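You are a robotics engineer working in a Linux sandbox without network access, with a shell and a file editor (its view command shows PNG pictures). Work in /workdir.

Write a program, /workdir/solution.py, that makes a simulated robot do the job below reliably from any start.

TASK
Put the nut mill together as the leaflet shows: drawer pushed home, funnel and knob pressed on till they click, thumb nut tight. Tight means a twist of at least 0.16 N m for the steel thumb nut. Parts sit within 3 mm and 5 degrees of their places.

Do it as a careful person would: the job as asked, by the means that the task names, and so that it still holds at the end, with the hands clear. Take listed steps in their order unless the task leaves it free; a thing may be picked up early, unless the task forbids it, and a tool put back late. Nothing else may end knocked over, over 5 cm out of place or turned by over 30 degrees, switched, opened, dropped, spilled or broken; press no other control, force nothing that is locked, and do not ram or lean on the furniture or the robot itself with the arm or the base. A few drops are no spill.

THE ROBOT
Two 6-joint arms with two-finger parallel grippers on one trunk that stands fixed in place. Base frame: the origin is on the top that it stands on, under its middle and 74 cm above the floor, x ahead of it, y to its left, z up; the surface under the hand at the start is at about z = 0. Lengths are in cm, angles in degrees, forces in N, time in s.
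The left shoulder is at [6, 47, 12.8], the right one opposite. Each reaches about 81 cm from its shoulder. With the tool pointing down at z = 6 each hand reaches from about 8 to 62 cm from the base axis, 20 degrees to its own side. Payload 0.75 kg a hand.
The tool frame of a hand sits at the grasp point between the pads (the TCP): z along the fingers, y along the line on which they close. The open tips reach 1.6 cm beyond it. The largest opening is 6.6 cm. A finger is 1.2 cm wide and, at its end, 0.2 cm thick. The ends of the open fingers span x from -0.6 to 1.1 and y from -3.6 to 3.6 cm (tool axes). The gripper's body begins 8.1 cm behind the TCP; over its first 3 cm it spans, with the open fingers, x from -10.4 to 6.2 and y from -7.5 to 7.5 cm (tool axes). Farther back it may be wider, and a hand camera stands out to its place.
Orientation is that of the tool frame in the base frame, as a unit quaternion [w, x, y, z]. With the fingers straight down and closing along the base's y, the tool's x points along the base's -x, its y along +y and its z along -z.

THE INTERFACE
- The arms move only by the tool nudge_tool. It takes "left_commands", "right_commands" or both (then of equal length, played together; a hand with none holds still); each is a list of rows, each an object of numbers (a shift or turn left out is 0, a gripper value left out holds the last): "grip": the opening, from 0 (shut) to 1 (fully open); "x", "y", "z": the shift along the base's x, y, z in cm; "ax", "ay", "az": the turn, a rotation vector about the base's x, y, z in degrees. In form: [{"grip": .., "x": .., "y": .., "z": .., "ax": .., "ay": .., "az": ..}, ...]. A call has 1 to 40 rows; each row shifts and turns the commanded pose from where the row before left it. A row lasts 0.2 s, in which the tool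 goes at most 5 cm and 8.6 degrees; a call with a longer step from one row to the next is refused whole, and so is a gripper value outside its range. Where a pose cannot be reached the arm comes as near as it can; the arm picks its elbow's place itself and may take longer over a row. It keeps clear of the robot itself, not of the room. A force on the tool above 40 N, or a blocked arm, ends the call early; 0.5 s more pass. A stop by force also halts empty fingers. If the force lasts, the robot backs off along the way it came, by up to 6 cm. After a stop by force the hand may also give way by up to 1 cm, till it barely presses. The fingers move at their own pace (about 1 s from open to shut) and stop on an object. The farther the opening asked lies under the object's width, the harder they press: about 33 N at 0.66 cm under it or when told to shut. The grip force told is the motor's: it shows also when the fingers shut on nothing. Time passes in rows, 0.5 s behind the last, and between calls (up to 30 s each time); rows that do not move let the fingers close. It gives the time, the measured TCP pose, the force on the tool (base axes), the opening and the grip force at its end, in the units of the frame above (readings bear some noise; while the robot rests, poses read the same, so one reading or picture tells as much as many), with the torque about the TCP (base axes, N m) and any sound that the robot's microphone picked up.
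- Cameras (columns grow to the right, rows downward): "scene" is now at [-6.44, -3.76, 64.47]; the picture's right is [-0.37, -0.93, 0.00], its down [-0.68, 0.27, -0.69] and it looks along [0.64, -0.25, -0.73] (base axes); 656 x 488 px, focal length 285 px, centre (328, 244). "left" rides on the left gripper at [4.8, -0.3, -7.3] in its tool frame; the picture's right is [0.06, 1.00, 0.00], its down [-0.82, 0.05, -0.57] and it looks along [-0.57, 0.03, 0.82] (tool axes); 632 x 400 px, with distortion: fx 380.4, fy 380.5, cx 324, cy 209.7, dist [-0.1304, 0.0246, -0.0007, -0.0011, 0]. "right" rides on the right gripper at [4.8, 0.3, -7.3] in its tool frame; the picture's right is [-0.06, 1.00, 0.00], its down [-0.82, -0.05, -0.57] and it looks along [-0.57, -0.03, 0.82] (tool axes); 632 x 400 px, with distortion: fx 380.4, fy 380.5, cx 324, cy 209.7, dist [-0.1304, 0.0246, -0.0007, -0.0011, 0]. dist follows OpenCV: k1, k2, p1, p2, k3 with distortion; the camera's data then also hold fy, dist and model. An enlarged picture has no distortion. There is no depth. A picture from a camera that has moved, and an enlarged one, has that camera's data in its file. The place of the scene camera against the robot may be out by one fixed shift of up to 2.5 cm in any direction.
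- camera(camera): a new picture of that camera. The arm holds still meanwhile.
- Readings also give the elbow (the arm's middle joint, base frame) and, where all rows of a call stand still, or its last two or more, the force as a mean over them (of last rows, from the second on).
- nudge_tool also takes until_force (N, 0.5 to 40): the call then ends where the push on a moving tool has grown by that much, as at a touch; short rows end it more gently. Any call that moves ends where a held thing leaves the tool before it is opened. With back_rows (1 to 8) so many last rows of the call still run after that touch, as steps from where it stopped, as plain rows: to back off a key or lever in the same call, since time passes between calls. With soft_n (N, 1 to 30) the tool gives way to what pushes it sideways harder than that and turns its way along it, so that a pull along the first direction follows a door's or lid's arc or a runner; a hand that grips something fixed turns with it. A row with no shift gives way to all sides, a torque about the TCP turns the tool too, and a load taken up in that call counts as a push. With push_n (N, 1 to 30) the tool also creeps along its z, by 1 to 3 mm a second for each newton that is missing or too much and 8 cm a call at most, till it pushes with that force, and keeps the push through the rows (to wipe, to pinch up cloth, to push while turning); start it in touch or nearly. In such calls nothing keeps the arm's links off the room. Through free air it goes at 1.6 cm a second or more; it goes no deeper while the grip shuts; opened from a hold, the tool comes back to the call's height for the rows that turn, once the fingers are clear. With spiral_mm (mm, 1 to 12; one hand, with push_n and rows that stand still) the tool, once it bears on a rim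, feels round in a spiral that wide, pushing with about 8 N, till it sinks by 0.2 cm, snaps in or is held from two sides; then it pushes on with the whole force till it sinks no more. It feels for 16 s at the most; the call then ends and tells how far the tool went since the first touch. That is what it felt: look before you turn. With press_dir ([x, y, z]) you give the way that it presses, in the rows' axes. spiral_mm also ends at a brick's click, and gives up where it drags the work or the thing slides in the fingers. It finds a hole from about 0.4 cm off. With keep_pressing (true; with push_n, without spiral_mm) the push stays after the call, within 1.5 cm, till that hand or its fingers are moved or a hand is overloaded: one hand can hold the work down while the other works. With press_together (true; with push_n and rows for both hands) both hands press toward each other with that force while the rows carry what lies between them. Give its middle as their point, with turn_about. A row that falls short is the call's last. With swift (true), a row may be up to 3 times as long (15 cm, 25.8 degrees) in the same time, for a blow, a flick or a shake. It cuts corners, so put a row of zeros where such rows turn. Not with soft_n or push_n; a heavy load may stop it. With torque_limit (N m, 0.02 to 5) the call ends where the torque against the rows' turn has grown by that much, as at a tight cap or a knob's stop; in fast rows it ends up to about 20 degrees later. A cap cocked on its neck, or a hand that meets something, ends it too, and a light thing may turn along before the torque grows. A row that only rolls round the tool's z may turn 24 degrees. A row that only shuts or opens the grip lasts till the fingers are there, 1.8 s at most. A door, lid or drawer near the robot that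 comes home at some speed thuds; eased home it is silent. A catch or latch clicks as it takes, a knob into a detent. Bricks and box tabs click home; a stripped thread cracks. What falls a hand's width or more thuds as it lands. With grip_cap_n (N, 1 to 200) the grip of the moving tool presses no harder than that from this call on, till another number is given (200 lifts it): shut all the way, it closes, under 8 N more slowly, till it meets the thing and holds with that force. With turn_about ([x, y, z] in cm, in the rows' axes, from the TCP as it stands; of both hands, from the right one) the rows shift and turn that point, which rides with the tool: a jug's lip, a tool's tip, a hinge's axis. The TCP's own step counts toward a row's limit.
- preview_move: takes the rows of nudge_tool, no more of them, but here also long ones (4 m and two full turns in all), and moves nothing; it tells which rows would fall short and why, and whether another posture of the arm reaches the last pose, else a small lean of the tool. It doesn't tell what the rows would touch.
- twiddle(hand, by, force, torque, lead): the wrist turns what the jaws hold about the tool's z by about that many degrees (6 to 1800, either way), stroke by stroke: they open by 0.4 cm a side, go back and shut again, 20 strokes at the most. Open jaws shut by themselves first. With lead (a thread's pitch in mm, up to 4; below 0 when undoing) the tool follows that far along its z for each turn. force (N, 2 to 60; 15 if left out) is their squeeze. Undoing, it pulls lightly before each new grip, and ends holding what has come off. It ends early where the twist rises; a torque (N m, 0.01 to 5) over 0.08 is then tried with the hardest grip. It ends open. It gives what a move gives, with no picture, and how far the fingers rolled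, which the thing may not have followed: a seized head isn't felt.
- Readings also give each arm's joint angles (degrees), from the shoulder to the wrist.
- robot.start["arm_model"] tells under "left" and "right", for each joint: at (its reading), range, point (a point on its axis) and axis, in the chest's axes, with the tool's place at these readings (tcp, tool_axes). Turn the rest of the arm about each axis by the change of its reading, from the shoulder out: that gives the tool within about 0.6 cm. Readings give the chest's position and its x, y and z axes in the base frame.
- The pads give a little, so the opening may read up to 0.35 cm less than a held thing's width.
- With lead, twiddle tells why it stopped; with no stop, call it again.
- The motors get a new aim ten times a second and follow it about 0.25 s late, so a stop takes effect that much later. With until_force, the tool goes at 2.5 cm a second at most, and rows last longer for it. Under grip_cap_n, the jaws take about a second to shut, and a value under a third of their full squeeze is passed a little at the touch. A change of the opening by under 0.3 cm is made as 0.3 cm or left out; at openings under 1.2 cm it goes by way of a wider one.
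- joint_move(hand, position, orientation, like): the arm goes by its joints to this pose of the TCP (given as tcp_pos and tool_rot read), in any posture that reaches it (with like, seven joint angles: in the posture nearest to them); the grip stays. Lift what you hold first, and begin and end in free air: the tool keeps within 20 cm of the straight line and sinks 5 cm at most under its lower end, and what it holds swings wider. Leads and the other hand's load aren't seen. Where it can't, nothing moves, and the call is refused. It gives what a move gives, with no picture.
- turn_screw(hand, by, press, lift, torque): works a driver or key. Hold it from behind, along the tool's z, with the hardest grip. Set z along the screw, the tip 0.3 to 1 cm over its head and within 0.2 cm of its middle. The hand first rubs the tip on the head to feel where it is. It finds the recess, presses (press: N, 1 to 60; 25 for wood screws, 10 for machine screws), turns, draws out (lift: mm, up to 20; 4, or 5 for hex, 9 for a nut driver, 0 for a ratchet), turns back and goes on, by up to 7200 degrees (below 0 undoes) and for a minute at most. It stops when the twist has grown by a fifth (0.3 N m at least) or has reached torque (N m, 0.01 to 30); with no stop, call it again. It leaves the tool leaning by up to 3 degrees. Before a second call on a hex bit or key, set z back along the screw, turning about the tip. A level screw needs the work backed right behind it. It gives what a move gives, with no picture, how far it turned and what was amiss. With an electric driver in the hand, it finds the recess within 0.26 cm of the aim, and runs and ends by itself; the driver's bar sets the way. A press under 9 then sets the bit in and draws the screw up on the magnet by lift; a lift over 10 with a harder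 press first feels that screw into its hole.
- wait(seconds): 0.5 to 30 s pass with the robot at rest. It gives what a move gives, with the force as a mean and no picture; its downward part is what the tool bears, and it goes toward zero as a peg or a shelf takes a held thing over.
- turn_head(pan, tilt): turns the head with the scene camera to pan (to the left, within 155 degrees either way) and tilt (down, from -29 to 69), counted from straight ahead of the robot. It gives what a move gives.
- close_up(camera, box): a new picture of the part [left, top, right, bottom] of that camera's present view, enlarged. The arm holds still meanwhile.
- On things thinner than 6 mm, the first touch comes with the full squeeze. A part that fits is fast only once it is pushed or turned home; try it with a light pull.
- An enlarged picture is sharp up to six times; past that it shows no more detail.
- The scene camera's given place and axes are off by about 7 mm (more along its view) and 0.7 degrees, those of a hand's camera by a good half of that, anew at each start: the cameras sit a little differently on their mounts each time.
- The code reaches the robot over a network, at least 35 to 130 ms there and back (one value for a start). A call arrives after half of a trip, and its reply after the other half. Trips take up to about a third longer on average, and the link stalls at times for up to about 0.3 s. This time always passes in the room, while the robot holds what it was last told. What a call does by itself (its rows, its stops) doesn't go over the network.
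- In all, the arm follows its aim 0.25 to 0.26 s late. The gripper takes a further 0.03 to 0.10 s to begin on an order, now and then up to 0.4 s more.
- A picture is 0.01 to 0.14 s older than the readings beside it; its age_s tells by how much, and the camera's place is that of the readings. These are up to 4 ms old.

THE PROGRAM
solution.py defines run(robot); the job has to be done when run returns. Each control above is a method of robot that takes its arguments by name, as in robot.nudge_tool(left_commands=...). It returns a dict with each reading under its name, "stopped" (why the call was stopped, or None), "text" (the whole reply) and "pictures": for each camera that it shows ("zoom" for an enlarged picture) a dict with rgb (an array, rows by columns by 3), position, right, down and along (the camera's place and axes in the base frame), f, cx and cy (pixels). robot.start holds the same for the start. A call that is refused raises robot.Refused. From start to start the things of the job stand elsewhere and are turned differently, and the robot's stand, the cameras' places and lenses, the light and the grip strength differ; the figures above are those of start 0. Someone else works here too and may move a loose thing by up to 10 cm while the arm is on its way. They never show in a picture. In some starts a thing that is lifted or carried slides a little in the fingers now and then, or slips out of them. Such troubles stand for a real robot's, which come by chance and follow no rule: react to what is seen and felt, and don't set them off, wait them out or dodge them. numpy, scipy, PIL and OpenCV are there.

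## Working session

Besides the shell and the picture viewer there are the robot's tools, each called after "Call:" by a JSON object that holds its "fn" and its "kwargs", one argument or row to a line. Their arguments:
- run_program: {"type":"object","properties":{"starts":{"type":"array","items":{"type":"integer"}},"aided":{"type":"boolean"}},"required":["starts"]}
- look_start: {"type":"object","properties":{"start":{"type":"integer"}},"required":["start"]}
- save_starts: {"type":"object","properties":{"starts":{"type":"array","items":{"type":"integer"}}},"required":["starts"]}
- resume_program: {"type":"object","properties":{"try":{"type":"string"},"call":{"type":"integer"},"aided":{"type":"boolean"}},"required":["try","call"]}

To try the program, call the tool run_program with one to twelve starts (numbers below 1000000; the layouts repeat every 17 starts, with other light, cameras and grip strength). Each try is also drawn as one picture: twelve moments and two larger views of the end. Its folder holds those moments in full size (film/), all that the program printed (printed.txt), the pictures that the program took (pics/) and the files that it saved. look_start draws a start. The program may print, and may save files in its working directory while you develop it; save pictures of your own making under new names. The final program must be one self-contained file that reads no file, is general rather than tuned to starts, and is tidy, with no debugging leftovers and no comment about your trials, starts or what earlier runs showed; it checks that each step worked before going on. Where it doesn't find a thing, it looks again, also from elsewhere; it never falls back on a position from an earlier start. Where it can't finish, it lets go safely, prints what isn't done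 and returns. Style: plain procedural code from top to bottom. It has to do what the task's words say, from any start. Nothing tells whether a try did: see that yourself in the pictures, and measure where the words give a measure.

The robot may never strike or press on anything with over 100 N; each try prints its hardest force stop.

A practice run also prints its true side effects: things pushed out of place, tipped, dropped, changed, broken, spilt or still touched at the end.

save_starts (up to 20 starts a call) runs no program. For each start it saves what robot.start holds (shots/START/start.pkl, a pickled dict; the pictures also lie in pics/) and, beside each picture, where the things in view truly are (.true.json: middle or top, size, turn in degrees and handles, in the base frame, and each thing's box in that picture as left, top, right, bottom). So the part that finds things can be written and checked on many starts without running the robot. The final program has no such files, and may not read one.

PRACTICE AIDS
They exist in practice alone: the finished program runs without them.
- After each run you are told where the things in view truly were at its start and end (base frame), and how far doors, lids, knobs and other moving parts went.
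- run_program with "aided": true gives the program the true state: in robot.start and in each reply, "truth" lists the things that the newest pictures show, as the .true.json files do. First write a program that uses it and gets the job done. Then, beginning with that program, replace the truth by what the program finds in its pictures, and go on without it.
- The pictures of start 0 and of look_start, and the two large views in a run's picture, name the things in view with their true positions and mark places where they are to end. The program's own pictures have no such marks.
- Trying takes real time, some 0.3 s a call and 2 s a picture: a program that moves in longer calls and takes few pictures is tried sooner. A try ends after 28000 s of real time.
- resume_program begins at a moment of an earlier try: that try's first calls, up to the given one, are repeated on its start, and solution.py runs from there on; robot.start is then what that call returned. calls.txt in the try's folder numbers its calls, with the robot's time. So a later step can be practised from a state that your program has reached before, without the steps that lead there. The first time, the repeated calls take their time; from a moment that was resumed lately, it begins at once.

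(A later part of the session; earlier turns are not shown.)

Call:
{"fn": "run_program", "kwargs": {
  "starts": [1]
}}

```text
start 1: the program ran to its end; ended at 2 s after 7 calls; force stops 0; side effects: none; picture: runs/002_start1/film.png
truly, at the start (base frame, cm): red mill body middle [32.1, -17.0, 9.2], turned -90.0 degrees; wooden mill drawer middle [18.5, 2.3, 2.3], turned -122.0 degrees; toothed ring middle [49.3, 12.0, 1.5], turned 171.0 degrees; brass bush middle [39.4, 0.1, 0.5], turned 114.0 degrees; grinding cone middle [14.8, -10.9, 4.3], turned 179.0 degrees; iron crank middle [46.9, -15.4, 1.1], turned 89.0 degrees; black washer middle [4.2, -32.4, 0.4], turned 139.0 degrees; cream feed funnel middle [36.5, -33.2, 3.2], turned 90.0 degrees; wooden crank knob middle [33.3, -48.2, 1.6], turned -88.0 degrees; steel thumb nut middle [11.8, -16.8, 0.8], turned 129.0 degrees; long sleeve middle [46.0, 46.5, 5.6], turned 90.0 degrees; steel spout middle [38.7, 42.7, 2.0], turned 90.0 degrees; hopper middle [44.5, 33.0, 3.9], turned 90.0 degrees; long sleeve middle [46.0, 64.5, 5.6], turned 90.0 degrees; peg board middle [46.0, 55.5, 1.5], turned -90.0 degrees; green portion slide middle [29.5, 35.3, 1.6], turned 0.0 degrees
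truly, at the end (base frame, cm): red mill body middle [32.1, -17.0, 9.2], turned -90.0 degrees; wooden mill drawer middle [18.5, 2.3, 2.3], turned -122.0 degrees; toothed ring middle [49.3, 12.0, 1.5], turned 171.0 degrees; brass bush middle [39.4, 0.1, 0.5], turned 114.0 degrees; grinding cone middle [14.8, -10.9, 4.3], turned 179.0 degrees; iron crank middle [46.9, -15.4, 1.1], turned 89.0 degrees; black washer middle [4.2, -32.4, 0.4], turned 139.0 degrees; cream feed funnel middle [36.5, -33.2, 3.2], turned 90.0 degrees; wooden crank knob middle [33.3, -48.2, 1.6], turned -88.0 degrees; steel thumb nut middle [11.8, -16.8, 0.8], turned 129.0 degrees; long sleeve middle [46.0, 46.5, 5.6], turned 90.0 degrees; steel spout middle [38.7, 42.7, 2.0], turned 90.0 degrees; hopper middle [44.5, 33.0, 3.9], turned 90.0 degrees; long sleeve middle [46.0, 64.5, 5.6], turned 90.0 degrees; peg board middle [46.0, 55.5, 1.5], turned -90.0 degrees; green portion slide middle [29.5, 35.3, 1.6], turned 0.0 degrees
0.1
right_joint angles: [24.2, -16.4, 0.0, 99.8, -0.1, 97.3, 23.9]
right_elbow: [3.5, -48.09, 43.28]
chest position: [-0.01, 0.01, 12.81]
chest axes: [[1.0, 0.0004, 0.0], [-0.0004, 1.0, 0.0], [0.0, 0.0, 1.0]]
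head pan, tilt: [-17.9, 62.6]
time: 1.3
left_tcp_pos: [39.66, 46.99, 26.07]
left_tool_rot: [-0.006, -0.001, 1.0, 0.001]
left_wrist_force: [2.4, 0.0, 2.3]
left_moment: [-0.08, 0.23, -0.04]
left_gripper_width: 6.59
left_grip_force: 0.1
left_joint angles: [0.1, -3.6, 0.0, 88.0, -0.1, 96.4, 0.2]
left_elbow: [10.08, 46.99, 43.09]
right_tcp_pos: [30.46, -36.03, 26.7]
right_tool_rot: [-0.005, -0.003, 1.0, -0.003]
right_wrist_force: [-0.4, 0.3, -0.3]
right_moment: [0.02, -0.11, 0.01]
right_gripper_width: 6.59
right_grip_force: 0.1
right_joint angles: [24.2, -16.4, 0.0, 99.8, -0.1, 97.3, 23.9]
right_elbow: [3.5, -48.09, 43.28]
chest position: [-0.01, 0.01, 12.81]
chest axes: [[1.0, 0.0, 0.0], [0.0, 1.0, 0.0], [0.0, 0.0, 1.0]]
head pan, tilt: [-10.1, 38.1]
dict_keys(['stopped', 'text', 'time', 'left_tcp_pos', 'left_tool_rot', 'left_wrist_force', 'left_moment', 'left_gripper_width', 'left_grip_force', 'left_joint angles', 'left_elbow', 'right_tcp_pos', 'right_tool_rot', 'right_wrist_force', 'right_moment', 'right_gripper_width', 'right_grip_force', 'right_joint angles', 'right_elbow', 'chest position', 'chest axes', 'head pan, tilt', 'pictures'])
taken
258.7114640900265 179.71772874856754 410.91236175132036 308.7864918058269
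3.78 times; it has an f, cx and cy of its own
{'position': array([-4.93, -1.97, 66.07]), 'right': array([-0.1749, -0.9846,  0.    ]), 'down': array([-0.6071,  0.1078, -0.7873]), 'along': array([ 0.7752, -0.1377, -0.6166]), 'f': 1715.5, 'cx': 536.2, 'cy': 455.5, 'age_s': 0.03, 'rgb': (488, 656, 3)}
{'position': array([-4.93, -1.97, 66.07]), 'right': array([-0.1749, -0.9846,  0.    ]), 'down': array([-0.6071,  0.1078, -0.7873]), 'along': array([ 0.7752, -0.1377, -0.6166]), 'f': 1715.5, 'cx': 41.7, 'cy': 455.5, 'age_s': 0.044, 'rgb': (488, 656, 3)}
{'position': array([-4.93, -1.97, 66.07]), 'right': array([-0.1749, -0.9846,  0.    ]), 'down': array([-0.6071,  0.1078, -0.7873]), 'along': array([ 0.7752, -0.1377, -0.6166]), 'f': 1738.7, 'cx': 539.0, 'cy': 33.0, 'age_s': 0.047, 'rgb': (488, 656, 3)}
{'position': array([-4.93, -1.97, 66.07]), 'right': array([-0.1749, -0.9846,  0.    ]), 'down': array([-0.6071,  0.1078, -0.7873]), 'along': array([ 0.7752, -0.1377, -0.6166]), 'f': 1738.7, 'cx': 37.8, 'cy': 33.0, 'age_s': 0.051, 'rgb': (488, 656, 3)}
```

```bash
cd /workdir; ls -R runs/002_start1; cat runs/002_start1/calls.txt; python3 -c "
from PIL import Image
import glob
f=sorted(glob.glob('runs/002_start1/pics/*zoom*.png'))
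print(f)
W=Image.new('RGB',(656*2,488*2))
for i,a in enumerate(f[1:]): W.paste(Image.open(a),((i%2)*656,(i//2)*488))
W.resize((656*3,488*3),Image.LANCZOS).save('pics/leaf.png')
"
```

```text
runs/002_start1:
calls.txt
film
film.png
pics
printed.txt
solution.py

runs/002_start1/film:
00_0s.png
01_0s.png
02_0s.png
03_1s.png
04_1s.png
05_1s.png
06_1s.png
07_1s.png
08_1s.png
09_2s.png
10_2s.png
11_2s.png

runs/002_start1/pics:
000_left.json
000_left.png
000_right.json
000_right.png
000_scene.json
000_scene.png
002_scene.json
002_scene.png
003_zoom.json
003_zoom.png
004_zoom.json
004_zoom.png
005_zoom.json
005_zoom.png
006_zoom.json
006_zoom.png
007_zoom.json
007_zoom.png
1 1.3 s turn_head
2 1.4 s camera
3 1.5 s close_up
4 1.5 s close_up
5 1.6 s close_up
6 1.7 s close_up
7 1.8 s close_up
['runs/002_start1/pics/003_zoom.png', 'runs/002_start1/pics/004_zoom.png', 'runs/002_start1/pics/005_zoom.png', 'runs/002_start1/pics/006_zoom.png', 'runs/002_start1/pics/007_zoom.png']
```

View /workdir/pics/leaf.png

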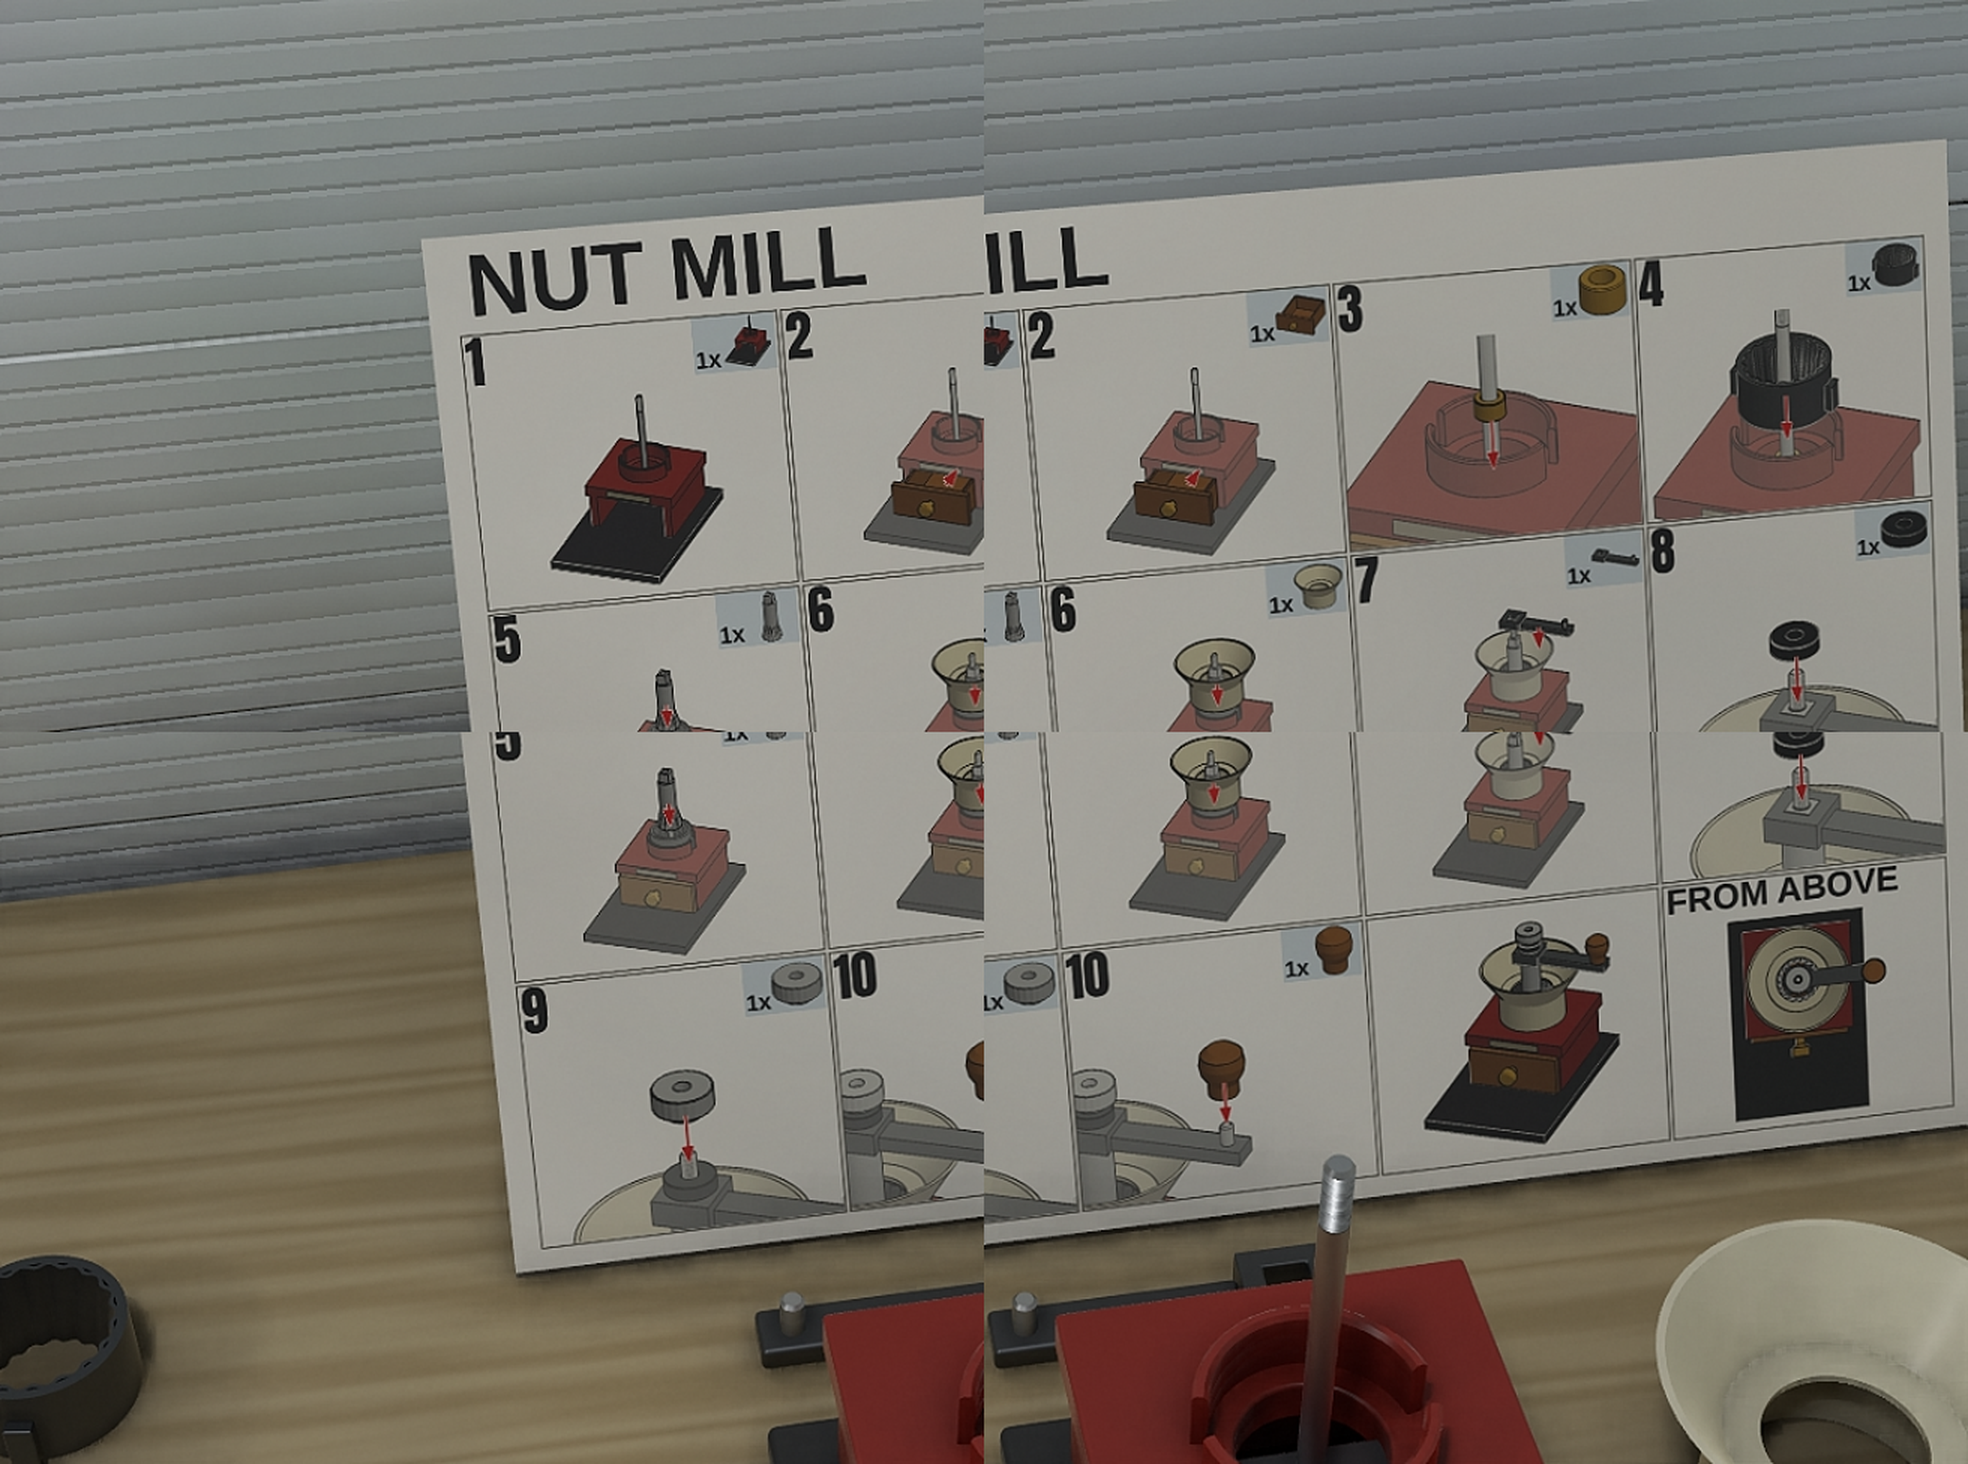

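```bash
cd /workdir
cat > solution.py <<'EOF'
import numpy as np, time
from scipy.spatial.transform import Rotation as Rot
def pose(r,h):
    q=r[h+'_tool_rot']
    return np.array(r[h+'_tcp_pos']), Rot.from_quat([q[1],q[2],q[3],q[0]])
def show(tag,r,h='right'):
    p,R=pose(r,h)
    D=Rot.from_rotvec([0,np.pi,0])
    print(tag,'t',r['time'],p,np.round((R*D.inv()).as_rotvec(degrees=True),2),'F',r[h+'_wrist_force'],'M',r[h+'_moment'],r[h+'_joint angles'],r['stopped'])
def run(robot):
    r=robot.start; show('start',r)
    print([a for a in dir(robot) if not a.startswith('_')])
    def mv(rows,**k):
        t=time.time()
        r=robot.nudge_tool(right_commands=rows,**k); show(str(rows[0])+'x%d'%len(rows),r); return r
    r=mv([{'x':0}])
    print(r['text']); print(r['pictures'].keys())
    mv([{'x':0}])
    for i in range(6): mv([{'x':0.1}])
    for i in range(6): mv([{'x':-0.1}])
    for i in range(6): mv([{'y':0.1}])
    for i in range(6): mv([{'y':-0.1}])
    for i in range(6): mv([{'z':0.1}])
    for i in range(6): mv([{'z':-0.1}])
    mv([{'x':1}]*5); mv([{'x':0}]*3); mv([{'x':-1}]*5); mv([{'x':0}]*3)
    mv([{'y':-1}]*5); mv([{'y':1}]*5)
    mv([{'z':-1}]*5); mv([{'z':1}]*5)
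    mv([{'az':5}]*6); mv([{'az':-5}]*6)
    for i in range(5): mv([{'ay':0.5}])
    for i in range(5): mv([{'ay':-0.5}])
    print(robot.preview_move(right_commands=[{'x':30}])['text'])
EOF
```

```text
(no output)
```

Call:
{"fn": "run_program", "kwargs": {
  "starts": [1]
}}

```text
start 1: the program ran to its end; ended at 52 s after 59 calls; force stops 0; side effects: none; picture: runs/003_start1/film.png
truly, at the start (base frame, cm): red mill body middle [32.1, -17.0, 9.2], turned -90.0 degrees; wooden mill drawer middle [18.5, 2.3, 2.3], turned -122.0 degrees; toothed ring middle [49.3, 12.0, 1.5], turned 171.0 degrees; brass bush middle [39.4, 0.1, 0.5], turned 114.0 degrees; grinding cone middle [14.8, -10.9, 4.3], turned 179.0 degrees; iron crank middle [46.9, -15.4, 1.1], turned 89.0 degrees; black washer middle [4.2, -32.4, 0.4], turned 139.0 degrees; cream feed funnel middle [36.5, -33.2, 3.2], turned 90.0 degrees; wooden crank knob middle [33.3, -48.2, 1.6], turned -88.0 degrees; steel thumb nut middle [11.8, -16.8, 0.8], turned 129.0 degrees; long sleeve middle [46.0, 46.5, 5.6], turned 90.0 degrees; steel spout middle [38.7, 42.7, 2.0], turned 90.0 degrees; hopper middle [44.5, 33.0, 3.9], turned 90.0 degrees; long sleeve middle [46.0, 64.5, 5.6], turned 90.0 degrees; peg board middle [46.0, 55.5, 1.5], turned -90.0 degrees; green portion slide middle [29.5, 35.3, 1.6], turned 0.0 degrees
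truly, at the end (base frame, cm): red mill body middle [32.1, -17.0, 9.2], turned -90.0 degrees; wooden mill drawer middle [18.5, 2.3, 2.3], turned -122.0 degrees; toothed ring middle [49.3, 12.0, 1.5], turned 171.0 degrees; brass bush middle [39.4, 0.1, 0.5], turned 114.0 degrees; grinding cone middle [14.8, -10.9, 4.3], turned 179.0 degrees; iron crank middle [46.9, -15.4, 1.1], turned 89.0 degrees; black washer middle [4.2, -32.4, 0.4], turned 139.0 degrees; cream feed funnel middle [36.5, -33.2, 3.2], turned 90.0 degrees; wooden crank knob middle [33.3, -48.2, 1.6], turned -88.0 degrees; steel thumb nut middle [11.8, -16.8, 0.8], turned 129.0 degrees; long sleeve middle [46.0, 46.5, 5.6], turned 90.0 degrees; steel spout middle [38.7, 42.7, 2.0], turned 90.0 degrees; hopper middle [44.5, 33.0, 3.9], turned 90.0 degrees; long sleeve middle [46.0, 64.5, 5.6], turned 90.0 degrees; peg board middle [46.0, 55.5, 1.5], turned -90.0 degrees; green portion slide middle [29.5, 35.3, 1.6], turned 0.0 degrees
.46  1.03  0.34] F [-5.0, -2.7, -3.8] M [-0.11, 0.19, -0.01] [24.0, -16.7, 0.0, 100.6, -0.1, 97.3, 23.6] None
{'z': -1}x5 t 39.5 [ 30.44 -36.13  21.8 ] [-0.34  0.8   0.34] F [4.5, 1.7, 3.2] M [-0.12, 0.2, -0.01] [24.1, -16.7, 0.0, 109.5, -0.1, 88.1, 23.7] None
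{'z': 1}x5 t 41.1 [ 30.32 -36.17  26.6 ] [-0.34  0.69  0.34] F [-4.9, -2.7, -5.3] M [0.07, -0.21, 0.0] [24.1, -16.7, 0.0, 100.4, -0.1, 97.1, 23.7] None
{'az': 5}x6 t 42.9 [ 30.44 -36.1   26.64] [-0.35  0.81 30.13] F [-1.4, -0.6, -2.7] M [0.08, 0.02, 0.02] [24.2, -16.4, 0.0, 100.0, -0.2, 97.3, -5.9] None
{'az': -5}x6 t 44.7 [ 30.49 -36.05  26.63] [-0.46  0.46  0.46] F [-1.8, -0.7, -1.0] M [0.04, -0.13, 0.0] [24.2, -16.4, 0.0, 100.0, -0.2, 97.1, 23.7] None
{'ay': 0.5}x1 t 45.4 [ 30.35 -36.05  26.64] [-0.34  1.15  0.34] F [-5.3, -2.4, -5.5] M [0.03, -0.21, -0.01] [24.2, -16.3, 0.0, 99.9, 0.1, 97.6, 23.8] None
{'ay': 0.5}x1 t 46.2 [ 30.4  -36.06  26.67] [-0.46  1.6   0.46] F [-4.7, -1.4, -4.3] M [0.03, -0.19, -0.04] [24.0, -15.9, 0.0, 99.5, 0.3, 98.1, 23.6] None
{'ay': 0.5}x1 t 47.0 [ 30.36 -36.03  26.6 ] [-0.34  2.06  0.46] F [-5.0, -2.3, -5.0] M [0.04, -0.21, 0.01] [23.8, -15.7, 0.0, 99.4, 0.6, 98.4, 23.5] None
{'ay': 0.5}x1 t 47.7 [ 30.41 -36.05  26.64] [-0.23  2.52  0.46] F [-5.3, -2.1, -5.6] M [0.03, -0.26, -0.04] [23.6, -15.4, 0.0, 99.1, 0.8, 98.8, 23.3] None
{'ay': 0.5}x1 t 48.5 [ 30.39 -36.06  26.66] [-0.57  3.21  0.46] F [-5.7, -2.9, -4.1] M [0.1, -0.2, -0.01] [23.6, -14.9, 0.0, 98.6, 0.8, 99.5, 23.3] None
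{'ay': -0.5}x1 t 49.3 [ 30.51 -36.02  26.67] [-0.46  2.86  0.34] F [2.2, 1.8, 3.3] M [-0.14, 0.17, -0.04] [23.6, -14.9, 0.0, 98.6, 0.8, 99.2, 23.3] None
{'ay': -0.5}x1 t 50.1 [ 30.66 -35.87  26.59] [-0.34  2.41  0.46] F [7.1, 1.7, 4.8] M [0.03, 0.25, 0.01] [23.8, -14.9, 0.0, 98.8, 0.7, 98.5, 23.4] None
{'ay': -0.5}x1 t 50.8 [ 30.66 -35.94  26.59] [-0.34  2.06  0.34] F [5.9, 3.7, 4.3] M [-0.16, 0.15, 0.0] [23.8, -15.1, 0.0, 98.9, 0.5, 98.3, 23.5] None
{'ay': -0.5}x1 t 51.6 [ 30.63 -35.97  26.62] [-0.23  1.49  0.34] F [6.3, 3.1, 4.5] M [-0.02, 0.24, 0.02] [23.8, -15.6, 0.0, 99.2, 0.4, 97.8, 23.5] None
{'ay': -0.5}x1 t 52.4 [ 30.68 -35.95  26.62] [-0.57  1.26  0.46] F [5.5, 1.6, 3.2] M [-0.03, 0.23, 0.03] [24.2, -15.6, 0.0, 99.3, -0.1, 97.6, 23.7] None
right hand would fall short: row 1 (row 1: joint 5 at its end (1 is at the shoulder); short by 5.6 cm and 0.0 degrees; no clear posture reaches the last pose from here; it does with the tool turned by [0.0, -30.0, 0.0] degrees about the base axes)
```

```bash
cd /workdir; cat $(ls -d runs/* | tail -1)/printed.txt; ls $(ls -d runs/* | tail -1)/pics | head
```

```text
start t 0.0 [ 30.48 -36.01  26.7 ] [-0.34  0.57  0.34] F [-0.5, -0.6, -0.2] M [0.04, 0.01, -0.04] [24.2, -16.4, 0.0, 99.8, -0.1, 97.3, 23.9] None
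['Refused', 'start']
{'x': 0}x1 t 0.8 [ 30.46 -36.03  26.7 ] [-0.34  0.57  0.34] F [-0.7, 0.0, -0.1] M [0.05, -0.13, -0.01] [24.2, -16.4, 0.0, 99.8, -0.1, 97.3, 23.9] None
time: 0.8
left_tcp_pos: [39.66, 46.99, 26.07]
left_tool_rot: [-0.006, -0.001, 1.0, 0.001]
left_wrist_force: [2.5, 0.0, 2.4]
left_mean force: [2.57, 0.37, 2.03]
left_moment: [-0.12, 0.2, 0.0]
left_gripper_width: 6.59
left_grip_force: 0.0
left_joint angles: [0.1, -3.6, 0.0, 88.0, -0.1, 96.4, 0.2]
left_elbow: [10.08, 46.99, 43.09]
right_tcp_pos: [30.46, -36.03, 26.7]
right_tool_rot: [-0.005, -0.003, 1.0, -0.003]
right_wrist_force: [-0.7, 0.0, -0.1]
right_mean force: [-0.2, -0.11, -0.22]
right_moment: [0.05, -0.13, -0.01]
right_gripper_width: 6.59
right_grip_force: 0.1
right_joint angles: [24.2, -16.4, 0.0, 99.8, -0.1, 97.3, 23.9]
right_elbow: [3.5, -48.09, 43.28]
right joints allow a turn about the tool's z of: [150.0, -190.0]
chest position: [-0.01, 0.01, 12.81]
chest axes: [[1.0, 0.0, 0.0], [0.0, 1.0, 0.0], [0.0, 0.0, 1.0]]
head pan, tilt: [-17.9, 62.6]
dict_keys([])
{'x': 0}x1 t 1.6 [ 30.46 -36.03  26.7 ] [-0.34  0.57  0.34] F [-0.4, 0.1, -1.4] M [0.03, -0.11, 0.0] [24.2, -16.4, 0.0, 99.8, -0.1, 97.3, 23.9] None
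{'x': 0.1}x1 t 2.3 [ 30.46 -36.03  26.7 ] [-0.34  0.57  0.34] F [-3.2, -1.5, -3.2] M [0.04, -0.05, 0.06] [24.2, -16.3, 0.0, 99.8, -0.1, 97.3, 23.9] None
{'x': 0.1}x1 t 3.1 [ 30.49 -36.02  26.67] [-0.34  0.69  0.34] F [-3.7, -1.4, -3.9] M [0.01, -0.05, 0.0] [24.2, -16.3, 0.0, 99.8, -0.1, 97.3, 23.8] None
{'x': 0.1}x1 t 3.9 [ 30.58 -36.05  26.6 ] [-0.46  0.8   0.34] F [-5.1, -1.8, -4.1] M [-0.03, -0.01, -0.01] [24.1, -16.1, 0.0, 99.8, -0.1, 97.3, 23.7] None
{'x': 0.1}x1 t 4.6 [ 30.64 -36.09  26.61] [-0.46  0.8   0.34] F [-5.9, -1.4, -4.4] M [-0.01, -0.04, 0.03] [24.0, -16.0, 0.0, 99.7, -0.1, 97.3, 23.6] None
{'x': 0.1}x1 t 5.4 [ 30.76 -36.03  26.64] [-0.34  0.8   0.34] F [-4.5, -1.8, -4.2] M [0.02, -0.05, 0.01] [24.0, -15.8, 0.0, 99.4, -0.1, 97.3, 23.6] None
{'x': 0.1}x1 t 6.2 [ 30.87 -35.97  26.65] [-0.34  0.69  0.34] F [-5.3, -1.6, -4.9] M [0.01, -0.08, -0.02] [24.0, -15.5, 0.0, 99.1, -0.1, 97.3, 23.6] None
{'x': -0.1}x1 t 7.0 [ 30.88 -35.97  26.66] [-0.34  0.69  0.34] F [-1.1, -0.6, 0.1] M [-0.05, 0.04, 0.0] [24.0, -15.5, 0.0, 99.1, -0.1, 97.3, 23.6] None
{'x': -0.1}x1 t 7.7 [ 30.88 -35.97  26.66] [-0.34  0.69  0.34] F [0.2, 0.6, -1.9] M [0.04, -0.19, 0.03] [23.9, -15.5, 0.0, 99.1, -0.1, 97.3, 23.6] None
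{'x': -0.1}x1 t 8.5 [ 30.88 -35.97  26.66] [-0.34  0.69  0.34] F [3.5, 0.9, 2.5] M [0.01, 0.01, 0.03] [24.0, -15.5, 0.0, 99.1, -0.1, 97.3, 23.6] None
{'x': -0.1}x1 t 9.3 [ 30.85 -35.98  26.62] [-0.46  0.8   0.34] F [6.6, 2.1, 3.8] M [-0.01, -0.04, 0.01] [24.0, -15.5, 0.0, 99.2, -0.1, 97.3, 23.6] None
{'x': -0.1}x1 t 10.0 [ 30.8  -35.96  26.67] [-0.34  0.8   0.34] F [5.7, 2.4, 3.1] M [0.05, -0.18, -0.01] [24.0, -15.6, 0.0, 99.3, -0.1, 97.3, 23.7] None
{'x': -0.1}x1 t 10.8 [ 30.74 -36.    26.63] [-0.34  0.8   0.34] F [6.8, 3.1, 3.6] M [0.04, -0.15, -0.01] [24.1, -15.8, 0.0, 99.4, -0.1, 97.3, 23.7] None
{'y': 0.1}x1 t 11.6 [ 30.64 -35.88  26.6 ] [-0.46  0.92  0.34] F [6.8, 1.5, 2.7] M [0.04, -0.09, -0.02] [24.3, -15.8, 0.0, 99.5, -0.1, 97.3, 24.0] None
{'y': 0.1}x1 t 12.3 [ 30.61 -35.83  26.59] [-0.46  0.92  0.34] F [4.4, 1.5, 1.6] M [0.03, -0.09, -0.01] [24.5, -15.8, 0.0, 99.5, -0.1, 97.3, 24.1] None
{'y': 0.1}x1 t 13.1 [ 30.6  -35.77  26.61] [-0.46  0.92  0.34] F [1.8, -0.3, -1.0] M [-0.01, -0.03, 0.0] [24.6, -15.8, 0.0, 99.5, -0.1, 97.3, 24.3] None
{'y': 0.1}x1 t 13.9 [ 30.57 -35.7   26.61] [-0.46  0.92  0.23] F [1.4, 0.5, -0.7] M [-0.02, -0.06, 0.0] [24.8, -15.8, 0.0, 99.5, -0.1, 97.3, 24.5] None
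{'y': 0.1}x1 t 14.7 [ 30.49 -35.58  26.58] [-0.46  0.8   0.23] F [-1.0, -1.3, -1.1] M [0.0, -0.09, 0.02] [25.1, -15.8, 0.0, 99.5, -0.1, 97.3, 24.8] None
{'y': 0.1}x1 t 15.4 [ 30.47 -35.54  26.59] [-0.46  0.8   0.23] F [-2.4, -1.3, -2.2] M [0.01, -0.05, -0.01] [25.2, -15.8, 0.0, 99.5, -0.1, 97.3, 24.9] None
{'y': -0.1}x1 t 16.2 [ 30.47 -35.53  26.6 ] [-0.46  0.8   0.23] F [1.3, 0.5, -0.6] M [0.01, -0.08, -0.02] [25.2, -15.8, 0.0, 99.5, -0.1, 97.3, 24.9] None
{'y': -0.1}x1 t 17.0 [ 30.48 -35.54  26.6 ] [-0.46  0.8   0.34] F [-1.2, -0.5, -0.6] M [0.01, -0.08, -0.02] [25.2, -15.8, 0.0, 99.5, -0.1, 97.3, 24.8] None
{'y': -0.1}x1 t 17.8 [ 30.51 -35.62  26.61] [-0.46  0.8   0.34] F [1.2, 0.5, -0.6] M [0.03, -0.07, -0.03] [25.0, -15.8, 0.0, 99.5, -0.1, 97.3, 24.6] None
{'y': -0.1}x1 t 18.5 [ 30.56 -35.72  26.62] [-0.46  0.8   0.34] F [0.5, 0.4, -0.7] M [0.03, -0.1, -0.01] [24.8, -15.8, 0.0, 99.5, -0.1, 97.3, 24.4] None
{'y': -0.1}x1 t 19.3 [ 30.65 -35.86  26.64] [-0.46  0.8   0.34] F [1.9, 1.1, 0.9] M [0.03, -0.1, -0.02] [24.4, -15.8, 0.0, 99.5, -0.1, 97.3, 24.0] None
{'y': -0.1}x1 t 20.1 [ 30.65 -35.87  26.65] [-0.46  0.8   0.34] F [2.4, 1.5, 0.8] M [0.04, -0.09, -0.04] [24.4, -15.8, 0.0, 99.5, -0.1, 97.3, 24.0] None
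{'z': 0.1}x1 t 20.9 [ 30.62 -35.89  26.65] [-0.46  0.92  0.34] F [0.7, 0.7, -2.1] M [0.07, -0.21, 0.01] [24.4, -15.8, 0.0, 99.5, -0.1, 97.4, 24.0] None
{'z': 0.1}x1 t 21.6 [ 30.61 -35.91  26.66] [-0.46  0.92  0.34] F [1.1, 0.6, -1.9] M [0.05, -0.19, 0.0] [24.3, -15.8, 0.0, 99.5, -0.1, 97.5, 23.9] None
{'z': 0.1}x1 t 22.4 [ 30.51 -35.96  26.66] [-0.57  1.03  0.34] F [0.5, 0.4, -4.0] M [0.1, -0.19, -0.02] [24.3, -15.9, 0.0, 99.5, -0.1, 97.7, 23.9] None
{'z': 0.1}x1 t 23.2 [ 30.44 -35.98  26.69] [-0.69  1.26  0.34] F [0.1, 0.2, -4.1] M [0.07, -0.22, 0.01] [24.3, -15.9, 0.0, 99.4, -0.1, 97.9, 23.9] None
{'z': 0.1}x1 t 23.9 [ 30.5  -36.05  26.79] [-0.57  1.15  0.34] F [-0.8, -0.4, -4.6] M [0.11, -0.24, -0.01] [24.1, -15.9, 0.0, 99.2, -0.1, 98.1, 23.8] None
{'z': 0.1}x1 t 24.7 [ 30.51 -36.03  26.91] [-0.57  1.15  0.34] F [-1.1, 0.2, -3.5] M [0.08, -0.25, -0.02] [24.1, -15.9, 0.0, 99.0, -0.1, 98.2, 23.8] None
{'z': -0.1}x1 t 25.5 [ 30.51 -36.03  26.93] [-0.57  1.15  0.34] F [0.6, -0.3, -2.9] M [0.06, -0.14, -0.03] [24.1, -15.9, 0.0, 99.0, -0.1, 98.2, 23.8] None
{'z': -0.1}x1 t 26.2 [ 30.51 -36.03  26.94] [-0.57  1.15  0.34] F [1.7, -0.1, -0.8] M [0.02, 0.03, -0.01] [24.1, -15.9, 0.0, 99.0, -0.1, 98.2, 23.8] None
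{'z': -0.1}x1 t 27.0 [ 30.53 -36.02  26.94] [-0.57  1.03  0.34] F [3.5, 1.8, 2.9] M [-0.11, 0.21, -0.02] [24.1, -15.9, 0.0, 99.0, -0.1, 98.1, 23.8] None
{'z': -0.1}x1 t 27.8 [ 30.56 -36.03  26.92] [-0.46  0.92  0.34] F [4.0, 2.2, 4.3] M [-0.09, 0.21, -0.01] [24.1, -15.9, 0.0, 99.0, -0.1, 98.0, 23.8] None
{'z': -0.1}x1 t 28.6 [ 30.6  -36.01  26.88] [-0.46  0.8   0.34] F [4.3, 1.9, 5.0] M [-0.12, 0.17, 0.0] [24.1, -15.9, 0.0, 99.1, -0.1, 97.8, 23.8] None
{'z': -0.1}x1 t 29.3 [ 30.63 -35.99  26.74] [-0.46  0.8   0.34] F [4.5, 2.3, 4.1] M [-0.07, 0.23, -0.06] [24.1, -15.9, 0.0, 99.4, -0.1, 97.6, 23.7] None
{'x': 1}x5 t 30.9 [ 35.27 -36.12  26.65] [-0.34  0.8   0.34] F [-6.0, -2.1, -4.3] M [0.01, -0.01, 0.04] [20.5, -8.0, 0.0, 91.7, -0.1, 97.2, 20.1] None
{'x': 0}x3 t 32.1 [ 35.3  -36.12  26.65] [-0.34  0.8   0.34] F [-4.8, -2.1, -3.9] M [0.0, -0.01, -0.01] [20.5, -7.9, 0.0, 91.6, -0.1, 97.2, 20.1] None
{'x': -1}x5 t 33.6 [ 30.85 -35.96  26.57] [-0.46  0.92  0.34] F [6.8, 2.7, 3.8] M [-0.02, 0.04, 0.02] [24.0, -15.5, 0.0, 99.4, -0.1, 97.2, 23.6] None
{'x': 0}x3 t 34.8 [ 30.81 -35.98  26.57] [-0.46  0.92  0.34] F [6.5, 2.9, 3.1] M [0.04, -0.05, 0.02] [24.0, -15.6, 0.0, 99.4, -0.1, 97.2, 23.6] None
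{'y': -1}x5 t 36.4 [ 30.69 -40.86  26.7 ] [-0.23  0.69  0.23] F [6.2, 1.5, 3.5] M [0.1, -0.25, -0.02] [14.0, -18.9, 0.0, 102.1, -0.1, 97.6, 13.7] None
{'y': 1}x5 t 38.0 [ 30.22 -36.24  26.47] [-0.46  1.03  0.34] F [-5.0, -2.7, -3.8] M [-0.11, 0.19, -0.01] [24.0, -16.7, 0.0, 100.6, -0.1, 97.3, 23.6] None
{'z': -1}x5 t 39.5 [ 30.44 -36.13  21.8 ] [-0.34  0.8   0.34] F [4.5, 1.7, 3.2] M [-0.12, 0.2, -0.01] [24.1, -16.7, 0.0, 109.5, -0.1, 88.1, 23.7] None
{'z': 1}x5 t 41.1 [ 30.32 -36.17  26.6 ] [-0.34  0.69  0.34] F [-4.9, -2.7, -5.3] M [0.07, -0.21, 0.0] [24.1, -16.7, 0.0, 100.4, -0.1, 97.1, 23.7] None
{'az': 5}x6 t 42.9 [ 30.44 -36.1   26.64] [-0.35  0.81 30.13] F [-1.4, -0.6, -2.7] M [0.08, 0.02, 0.02] [24.2, -16.4, 0.0, 100.0, -0.2, 97.3, -5.9] None
{'az': -5}x6 t 44.7 [ 30.49 -36.05  26.63] [-0.46  0.46  0.46] F [-1.8, -0.7, -1.0] M [0.04, -0.13, 0.0] [24.2, -16.4, 0.0, 100.0, -0.2, 97.1, 23.7] None
{'ay': 0.5}x1 t 45.4 [ 30.35 -36.05  26.64] [-0.34  1.15  0.34] F [-5.3, -2.4, -5.5] M [0.03, -0.21, -0.01] [24.2, -16.3, 0.0, 99.9, 0.1, 97.6, 23.8] None
{'ay': 0.5}x1 t 46.2 [ 30.4  -36.06  26.67] [-0.46  1.6   0.46] F [-4.7, -1.4, -4.3] M [0.03, -0.19, -0.04] [24.0, -15.9, 0.0, 99.5, 0.3, 98.1, 23.6] None
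{'ay': 0.5}x1 t 47.0 [ 30.36 -36.03  26.6 ] [-0.34  2.06  0.46] F [-5.0, -2.3, -5.0] M [0.04, -0.21, 0.01] [23.8, -15.7, 0.0, 99.4, 0.6, 98.4, 23.5] None
{'ay': 0.5}x1 t 47.7 [ 30.41 -36.05  26.64] [-0.23  2.52  0.46] F [-5.3, -2.1, -5.6] M [0.03, -0.26, -0.04] [23.6, -15.4, 0.0, 99.1, 0.8, 98.8, 23.3] None
{'ay': 0.5}x1 t 48.5 [ 30.39 -36.06  26.66] [-0.57  3.21  0.46] F [-5.7, -2.9, -4.1] M [0.1, -0.2, -0.01] [23.6, -14.9, 0.0, 98.6, 0.8, 99.5, 23.3] None
{'ay': -0.5}x1 t 49.3 [ 30.51 -36.02  26.67] [-0.46  2.86  0.34] F [2.2, 1.8, 3.3] M [-0.14, 0.17, -0.04] [23.6, -14.9, 0.0, 98.6, 0.8, 99.2, 23.3] None
{'ay': -0.5}x1 t 50.1 [ 30.66 -35.87  26.59] [-0.34  2.41  0.46] F [7.1, 1.7, 4.8] M [0.03, 0.25, 0.01] [23.8, -14.9, 0.0, 98.8, 0.7, 98.5, 23.4] None
{'ay': -0.5}x1 t 50.8 [ 30.66 -35.94  26.59] [-0.34  2.06  0.34] F [5.9, 3.7, 4.3] M [-0.16, 0.15, 0.0] [23.8, -15.1, 0.0, 98.9, 0.5, 98.3, 23.5] None
{'ay': -0.5}x1 t 51.6 [ 30.63 -35.97  26.62] [-0.23  1.49  0.34] F [6.3, 3.1, 4.5] M [-0.02, 0.24, 0.02] [23.8, -15.6, 0.0, 99.2, 0.4, 97.8, 23.5] None
{'ay': -0.5}x1 t 52.4 [ 30.68 -35.95  26.62] [-0.57  1.26  0.46] F [5.5, 1.6, 3.2] M [-0.03, 0.23, 0.03] [24.2, -15.6, 0.0, 99.3, -0.1, 97.6, 23.7] None
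right hand would fall short: row 1 (row 1: joint 5 at its end (1 is at the shoulder); short by 5.6 cm and 0.0 degrees; no clear posture reaches the last pose from here; it does with the tool turned by [0.0, -30.0, 0.0] degrees about the base axes)
000_left.json
000_left.png
000_right.json
000_right.png
000_scene.json
000_scene.png
```

```bash
mkdir -p /workdir/dev; cd /workdir
cat > dev/base.py <<'EOF'
import numpy as np, time, pickle
from scipy.spatial.transform import Rotation as Rot
np.set_printoptions(precision=2, suppress=True, linewidth=200)
DOWN=Rot.from_rotvec([0,np.pi,0])
def pose(r,h):
    q=r[h+'_tool_rot']
    return np.array(r[h+'_tcp_pos'],float), Rot.from_quat([q[1],q[2],q[3],q[0]])
class S: pass
def init(robot):
    S.robot=robot; S.r=robot.start
    S.cmd={h:pose(S.r,h) for h in ('left','right')}
    S.log=[]
def show(tag,h):
    r=S.r; p,R=pose(r,h)
    print(tag,'t',r['time'],p,(R*DOWN.inv()).as_rotvec(degrees=True),'F',r[h+'_wrist_force'],'w',r[h+'_gripper_width'],r[h+'_joint angles'],r['stopped'])
def ori(yaw=0,tilt=0):
    return Rot.from_euler('z',yaw,degrees=True)*Rot.from_euler('y',tilt,degrees=True)*DOWN
def go(h,p,R=None,step=3.0,grip=None,**k):
    p0,R0=S.cmd[h]
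    if R is None: R=R0
    p=np.array(p,float)
    d=p-p0; w=(R*R0.inv()).as_rotvec(degrees=True)
    n=int(max(1,np.ceil(np.linalg.norm(d)/step),np.ceil(np.linalg.norm(w)/8)))
    row=dict(zip(('x','y','z','ax','ay','az'),map(float,np.r_[d,w]/n)))
    if grip is not None: row['grip']=grip
    while n>0:
        S.r=S.robot.nudge_tool(**{h+'_commands':[row]*min(n,40)},**k); n-=40
    S.cmd[h]=(p,R)
    if S.r['stopped'] or 'short' in S.r['text']:
        print('STOP',S.r['stopped'],[l for l in S.r['text'].split('\n') if 'short' in l]); S.cmd[h]=pose(S.r,h)
    return S.r
def pic(cam,box=None,tag=''):
    r=S.robot.camera(camera=cam) if box is None else S.robot.close_up(camera=cam,box=[int(b) for b in box])
    p=r['pictures'][cam if box is None else 'zoom']
    S.log.append(dict(cam=cam,box=box,tag=tag,pic=p,r={k:v for k,v in S.r.items() if k!='pictures'},truth=r.get('truth')))
    return p
def dump(name='log.pkl'):
    pickle.dump(dict(log=S.log,model=S.robot.start.get('arm_model')),open(name,'wb'))
def proj(p,X):
    d=np.array(X)-p['position']
    return np.array([p['cx']+p['f']*d@p['right']/(d@p['along']), p['cy']+p['f']*d@p['down']/(d@p['along'])])
def zoom_at(cam,p,X,z,tag=''):
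    u=proj(p,X); H,W=p['rgb'].shape[:2]
    w,h=W/z/2,H/z/2
    u=np.clip(u,[w,h],[W-w,H-h])
    return pic(cam,[u[0]-w,u[1]-h,u[0]+w,u[1]+h],tag)
EOF
cat > dev/e1.py <<'EOF'
def run(robot):
    init(robot)
    print(str(robot.start['truth'])[:600])
    robot.turn_head(pan=-15,tilt=60)
    go('right',[30,-45,30],ori(0))
    p=pic('scene')
    T=dict(body=(32.1+4,-17,10),drawer=(18.5,2.3,2.3),ring=(49.3,12,1.5),bush=(39.4,.1,.5),cone=(14.8,-10.9,4.3),washer=(4.2,-32.4,.4),funnel=(36.5,-33.2,3.2),nut=(11.8,-16.8,.8))
    for n in ('body','drawer','cone','funnel'):
        zoom_at('scene',p,T[n],6 if n!='body' else 4,n)
    h='right'
    for P,yaw,tilt in (([36,-17,24],0,0),([36,-17,24],0,25),([34,-17,24],90,0),([22,-17,14],0,-25),([30,-17,26],-60,0),([38,-17,24],180-20,0)):
        go(h,[*P[:2],26],ori(yaw,tilt)); go(h,P); show('',h)
        p=pic(h,tag='body')
        zoom_at(h,p,[36,-17,10],2,'body')
        go(h,[*P[:2],26])
    dump()
EOF
cat dev/base.py dev/e1.py > solution.py
```

```text
(no output)
```

Call:
{"fn": "run_program", "kwargs": {
  "starts": [1],
  "aided": true
}}

```text
start 1: the program ran to its end; ended at 30 s after 37 calls; force stops 0; side effects: none; picture: runs/004_start1/film.png
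truly, at the start (base frame, cm): red mill body middle [32.1, -17.0, 9.2], turned -90.0 degrees; wooden mill drawer middle [18.5, 2.3, 2.3], turned -122.0 degrees; toothed ring middle [49.3, 12.0, 1.5], turned 171.0 degrees; brass bush middle [39.4, 0.1, 0.5], turned 114.0 degrees; grinding cone middle [14.8, -10.9, 4.3], turned 179.0 degrees; iron crank middle [46.9, -15.4, 1.1], turned 89.0 degrees; black washer middle [4.2, -32.4, 0.4], turned 139.0 degrees; cream feed funnel middle [36.5, -33.2, 3.2], turned 90.0 degrees; wooden crank knob middle [33.3, -48.2, 1.6], turned -88.0 degrees; steel thumb nut middle [11.8, -16.8, 0.8], turned 129.0 degrees; long sleeve middle [46.0, 46.5, 5.6], turned 90.0 degrees; steel spout middle [38.7, 42.7, 2.0], turned 90.0 degrees; hopper middle [44.5, 33.0, 3.9], turned 90.0 degrees; long sleeve middle [46.0, 64.5, 5.6], turned 90.0 degrees; peg board middle [46.0, 55.5, 1.5], turned -90.0 degrees; green portion slide middle [29.5, 35.3, 1.6], turned 0.0 degrees
truly, at the end (base frame, cm): red mill body middle [32.1, -17.0, 9.2], turned -90.0 degrees; wooden mill drawer middle [18.5, 2.3, 2.3], turned -122.0 degrees; toothed ring middle [49.3, 12.0, 1.5], turned 171.0 degrees; brass bush middle [39.4, 0.1, 0.5], turned 114.0 degrees; grinding cone middle [14.8, -10.9, 4.3], turned 179.0 degrees; iron crank middle [46.9, -15.4, 1.1], turned 89.0 degrees; black washer middle [4.2, -32.4, 0.4], turned 139.0 degrees; cream feed funnel middle [36.5, -33.2, 3.2], turned 90.0 degrees; wooden crank knob middle [33.3, -48.2, 1.6], turned -88.0 degrees; steel thumb nut middle [11.8, -16.8, 0.8], turned 129.0 degrees; long sleeve middle [46.0, 46.5, 5.6], turned 90.0 degrees; steel spout middle [38.7, 42.7, 2.0], turned 90.0 degrees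; hopper middle [44.5, 33.0, 3.9], turned 90.0 degrees; long sleeve middle [46.0, 64.5, 5.6], turned 90.0 degrees; peg board middle [46.0, 55.5, 1.5], turned -90.0 degrees; green portion slide middle [29.5, 35.3, 1.6], turned 0.0 degrees
[{'name': 'red mill body', 'centre': [32.1, -17.0, 9.2], 'size': [15.0, 21.8, 18.5], 'yaw': -90.0, 'tilt': 0, 'foot_top_z': [0.0, 18.5]}, {'name': 'wooden mill drawer', 'centre': [18.5, 2.3, 2.3], 'size': [10.8, 12.9, 4.5], 'yaw': -122.0, 'tilt': 0, 'foot_top_z': [0.0, 4.5]}, {'name': 'toothed ring', 'centre': [49.3, 12.0, 1.5], 'size': [6.5, 5.5, 3.0], 'yaw': 171.0, 'tilt': 0, 'foot_top_z': [0.0, 3.0]}, {'name': 'brass bush', 'centre': [39.4, 0.1, 0.5], 'size': [1.6, 1.6, 1.0], 'yaw': 114.0, 'tilt': 0, 'foot_top_z': [0.0, 1.0]}, {'name': 'grinding cone', 'centre': [14.8, -10.9, 4.3], 'size': 
 t 6.2 [ 36.14 -17.    23.71] [-0.34  0.34 -0.  ] F [4.9, 5.3, 4.2] w 6.59 [44.9, 13.7, 0.0, 70.3, -0.1, 96.5, 44.9] None
 t 9.4 [ 36.23 -16.78  22.97] [-1.16 25.9  -0.46] F [14.2, 10.4, 4.5] w 6.59 [38.1, 29.4, 0.0, 51.2, 17.2, 119.8, 44.5] None
 t 14.1 [ 34.15 -16.92  23.26] [ 0.51  1.78 89.51] F [7.7, 8.9, 4.4] w 6.59 [46.6, 11.6, 0.0, 74.2, 0.5, 95.9, -42.9] None
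 t 19.5 [ 21.94 -17.15  14.3 ] [ -0.12 -25.07   0.12] F [0.2, 0.5, 3.6] w 6.59 [76.0, -5.9, 0.0, 117.1, -27.0, 65.0, 86.7] None
 t 24.2 [ 29.86 -17.16  25.84] [ -1.2  -0.6 -59.9] F [-5.4, -6.1, -4.9] w 6.59 [51.7, 5.5, 0.0, 77.3, -0.8, 98.2, 111.4] None
STOP None ['right hand out of reach, approached as far as the arm can: row 10 (row 10: joint 6 at its end (1 is at the shoulder); short by 0.4 cm and 8.0 degrees)']
 t 28.6 [ 37.95 -17.04  24.08] [  -2.28   -0.86 -128.55] F [-6.6, -7.4, -4.2] w 6.59 [43.2, 17.6, 0.0, 63.9, -0.1, 100.4, 171.8] None
```

```bash
cd /workdir; cat > dev/mont.py <<'EOF'
import sys
from PIL import Image, ImageDraw
# usage: mont.py out cols scale files...
out,cols,sc=sys.argv[1],int(sys.argv[2]),float(sys.argv[3]); fs=sys.argv[4:]
ims=[Image.open(f).convert('RGB') for f in fs]
ims=[i.resize((int(i.width*sc),int(i.height*sc)),Image.LANCZOS) if sc!=1 else i for i in ims]
w=max(i.width for i in ims); h=max(i.height for i in ims)
W=Image.new('RGB',(w*cols,h*((len(ims)+cols-1)//cols)))
for k,i in enumerate(ims):
    ImageDraw.Draw(i).text((3,3),fs[k].split('/')[-1],fill=(255,255,0))
    W.paste(i,((k%cols)*w,(k//cols)*h))
W.save(out)
EOF
ls runs/004_start1 runs/004_start1/pics | grep -v json | tr '\n' ' '; cd runs/004_start1/pics; python3 /workdir/dev/mont.py /workdir/pics/a.png 2 1 $(ls *zoom.png | head -4); python3 /workdir/dev/mont.py /workdir/pics/b.png 3 1 $(ls *zoom.png | tail -6)
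```

```text
runs/004_start1: calls.txt film film.png log.pkl pics printed.txt solution.py  runs/004_start1/pics: 000_left.png 000_right.png 000_scene.png 003_scene.png 004_zoom.png 005_zoom.png 006_zoom.png 007_zoom.png 010_right.png 011_zoom.png 016_right.png 017_zoom.png 022_right.png 023_zoom.png 028_right.png 029_zoom.png 033_right.png 034_zoom.png 039_right.png 040_zoom.png 
```

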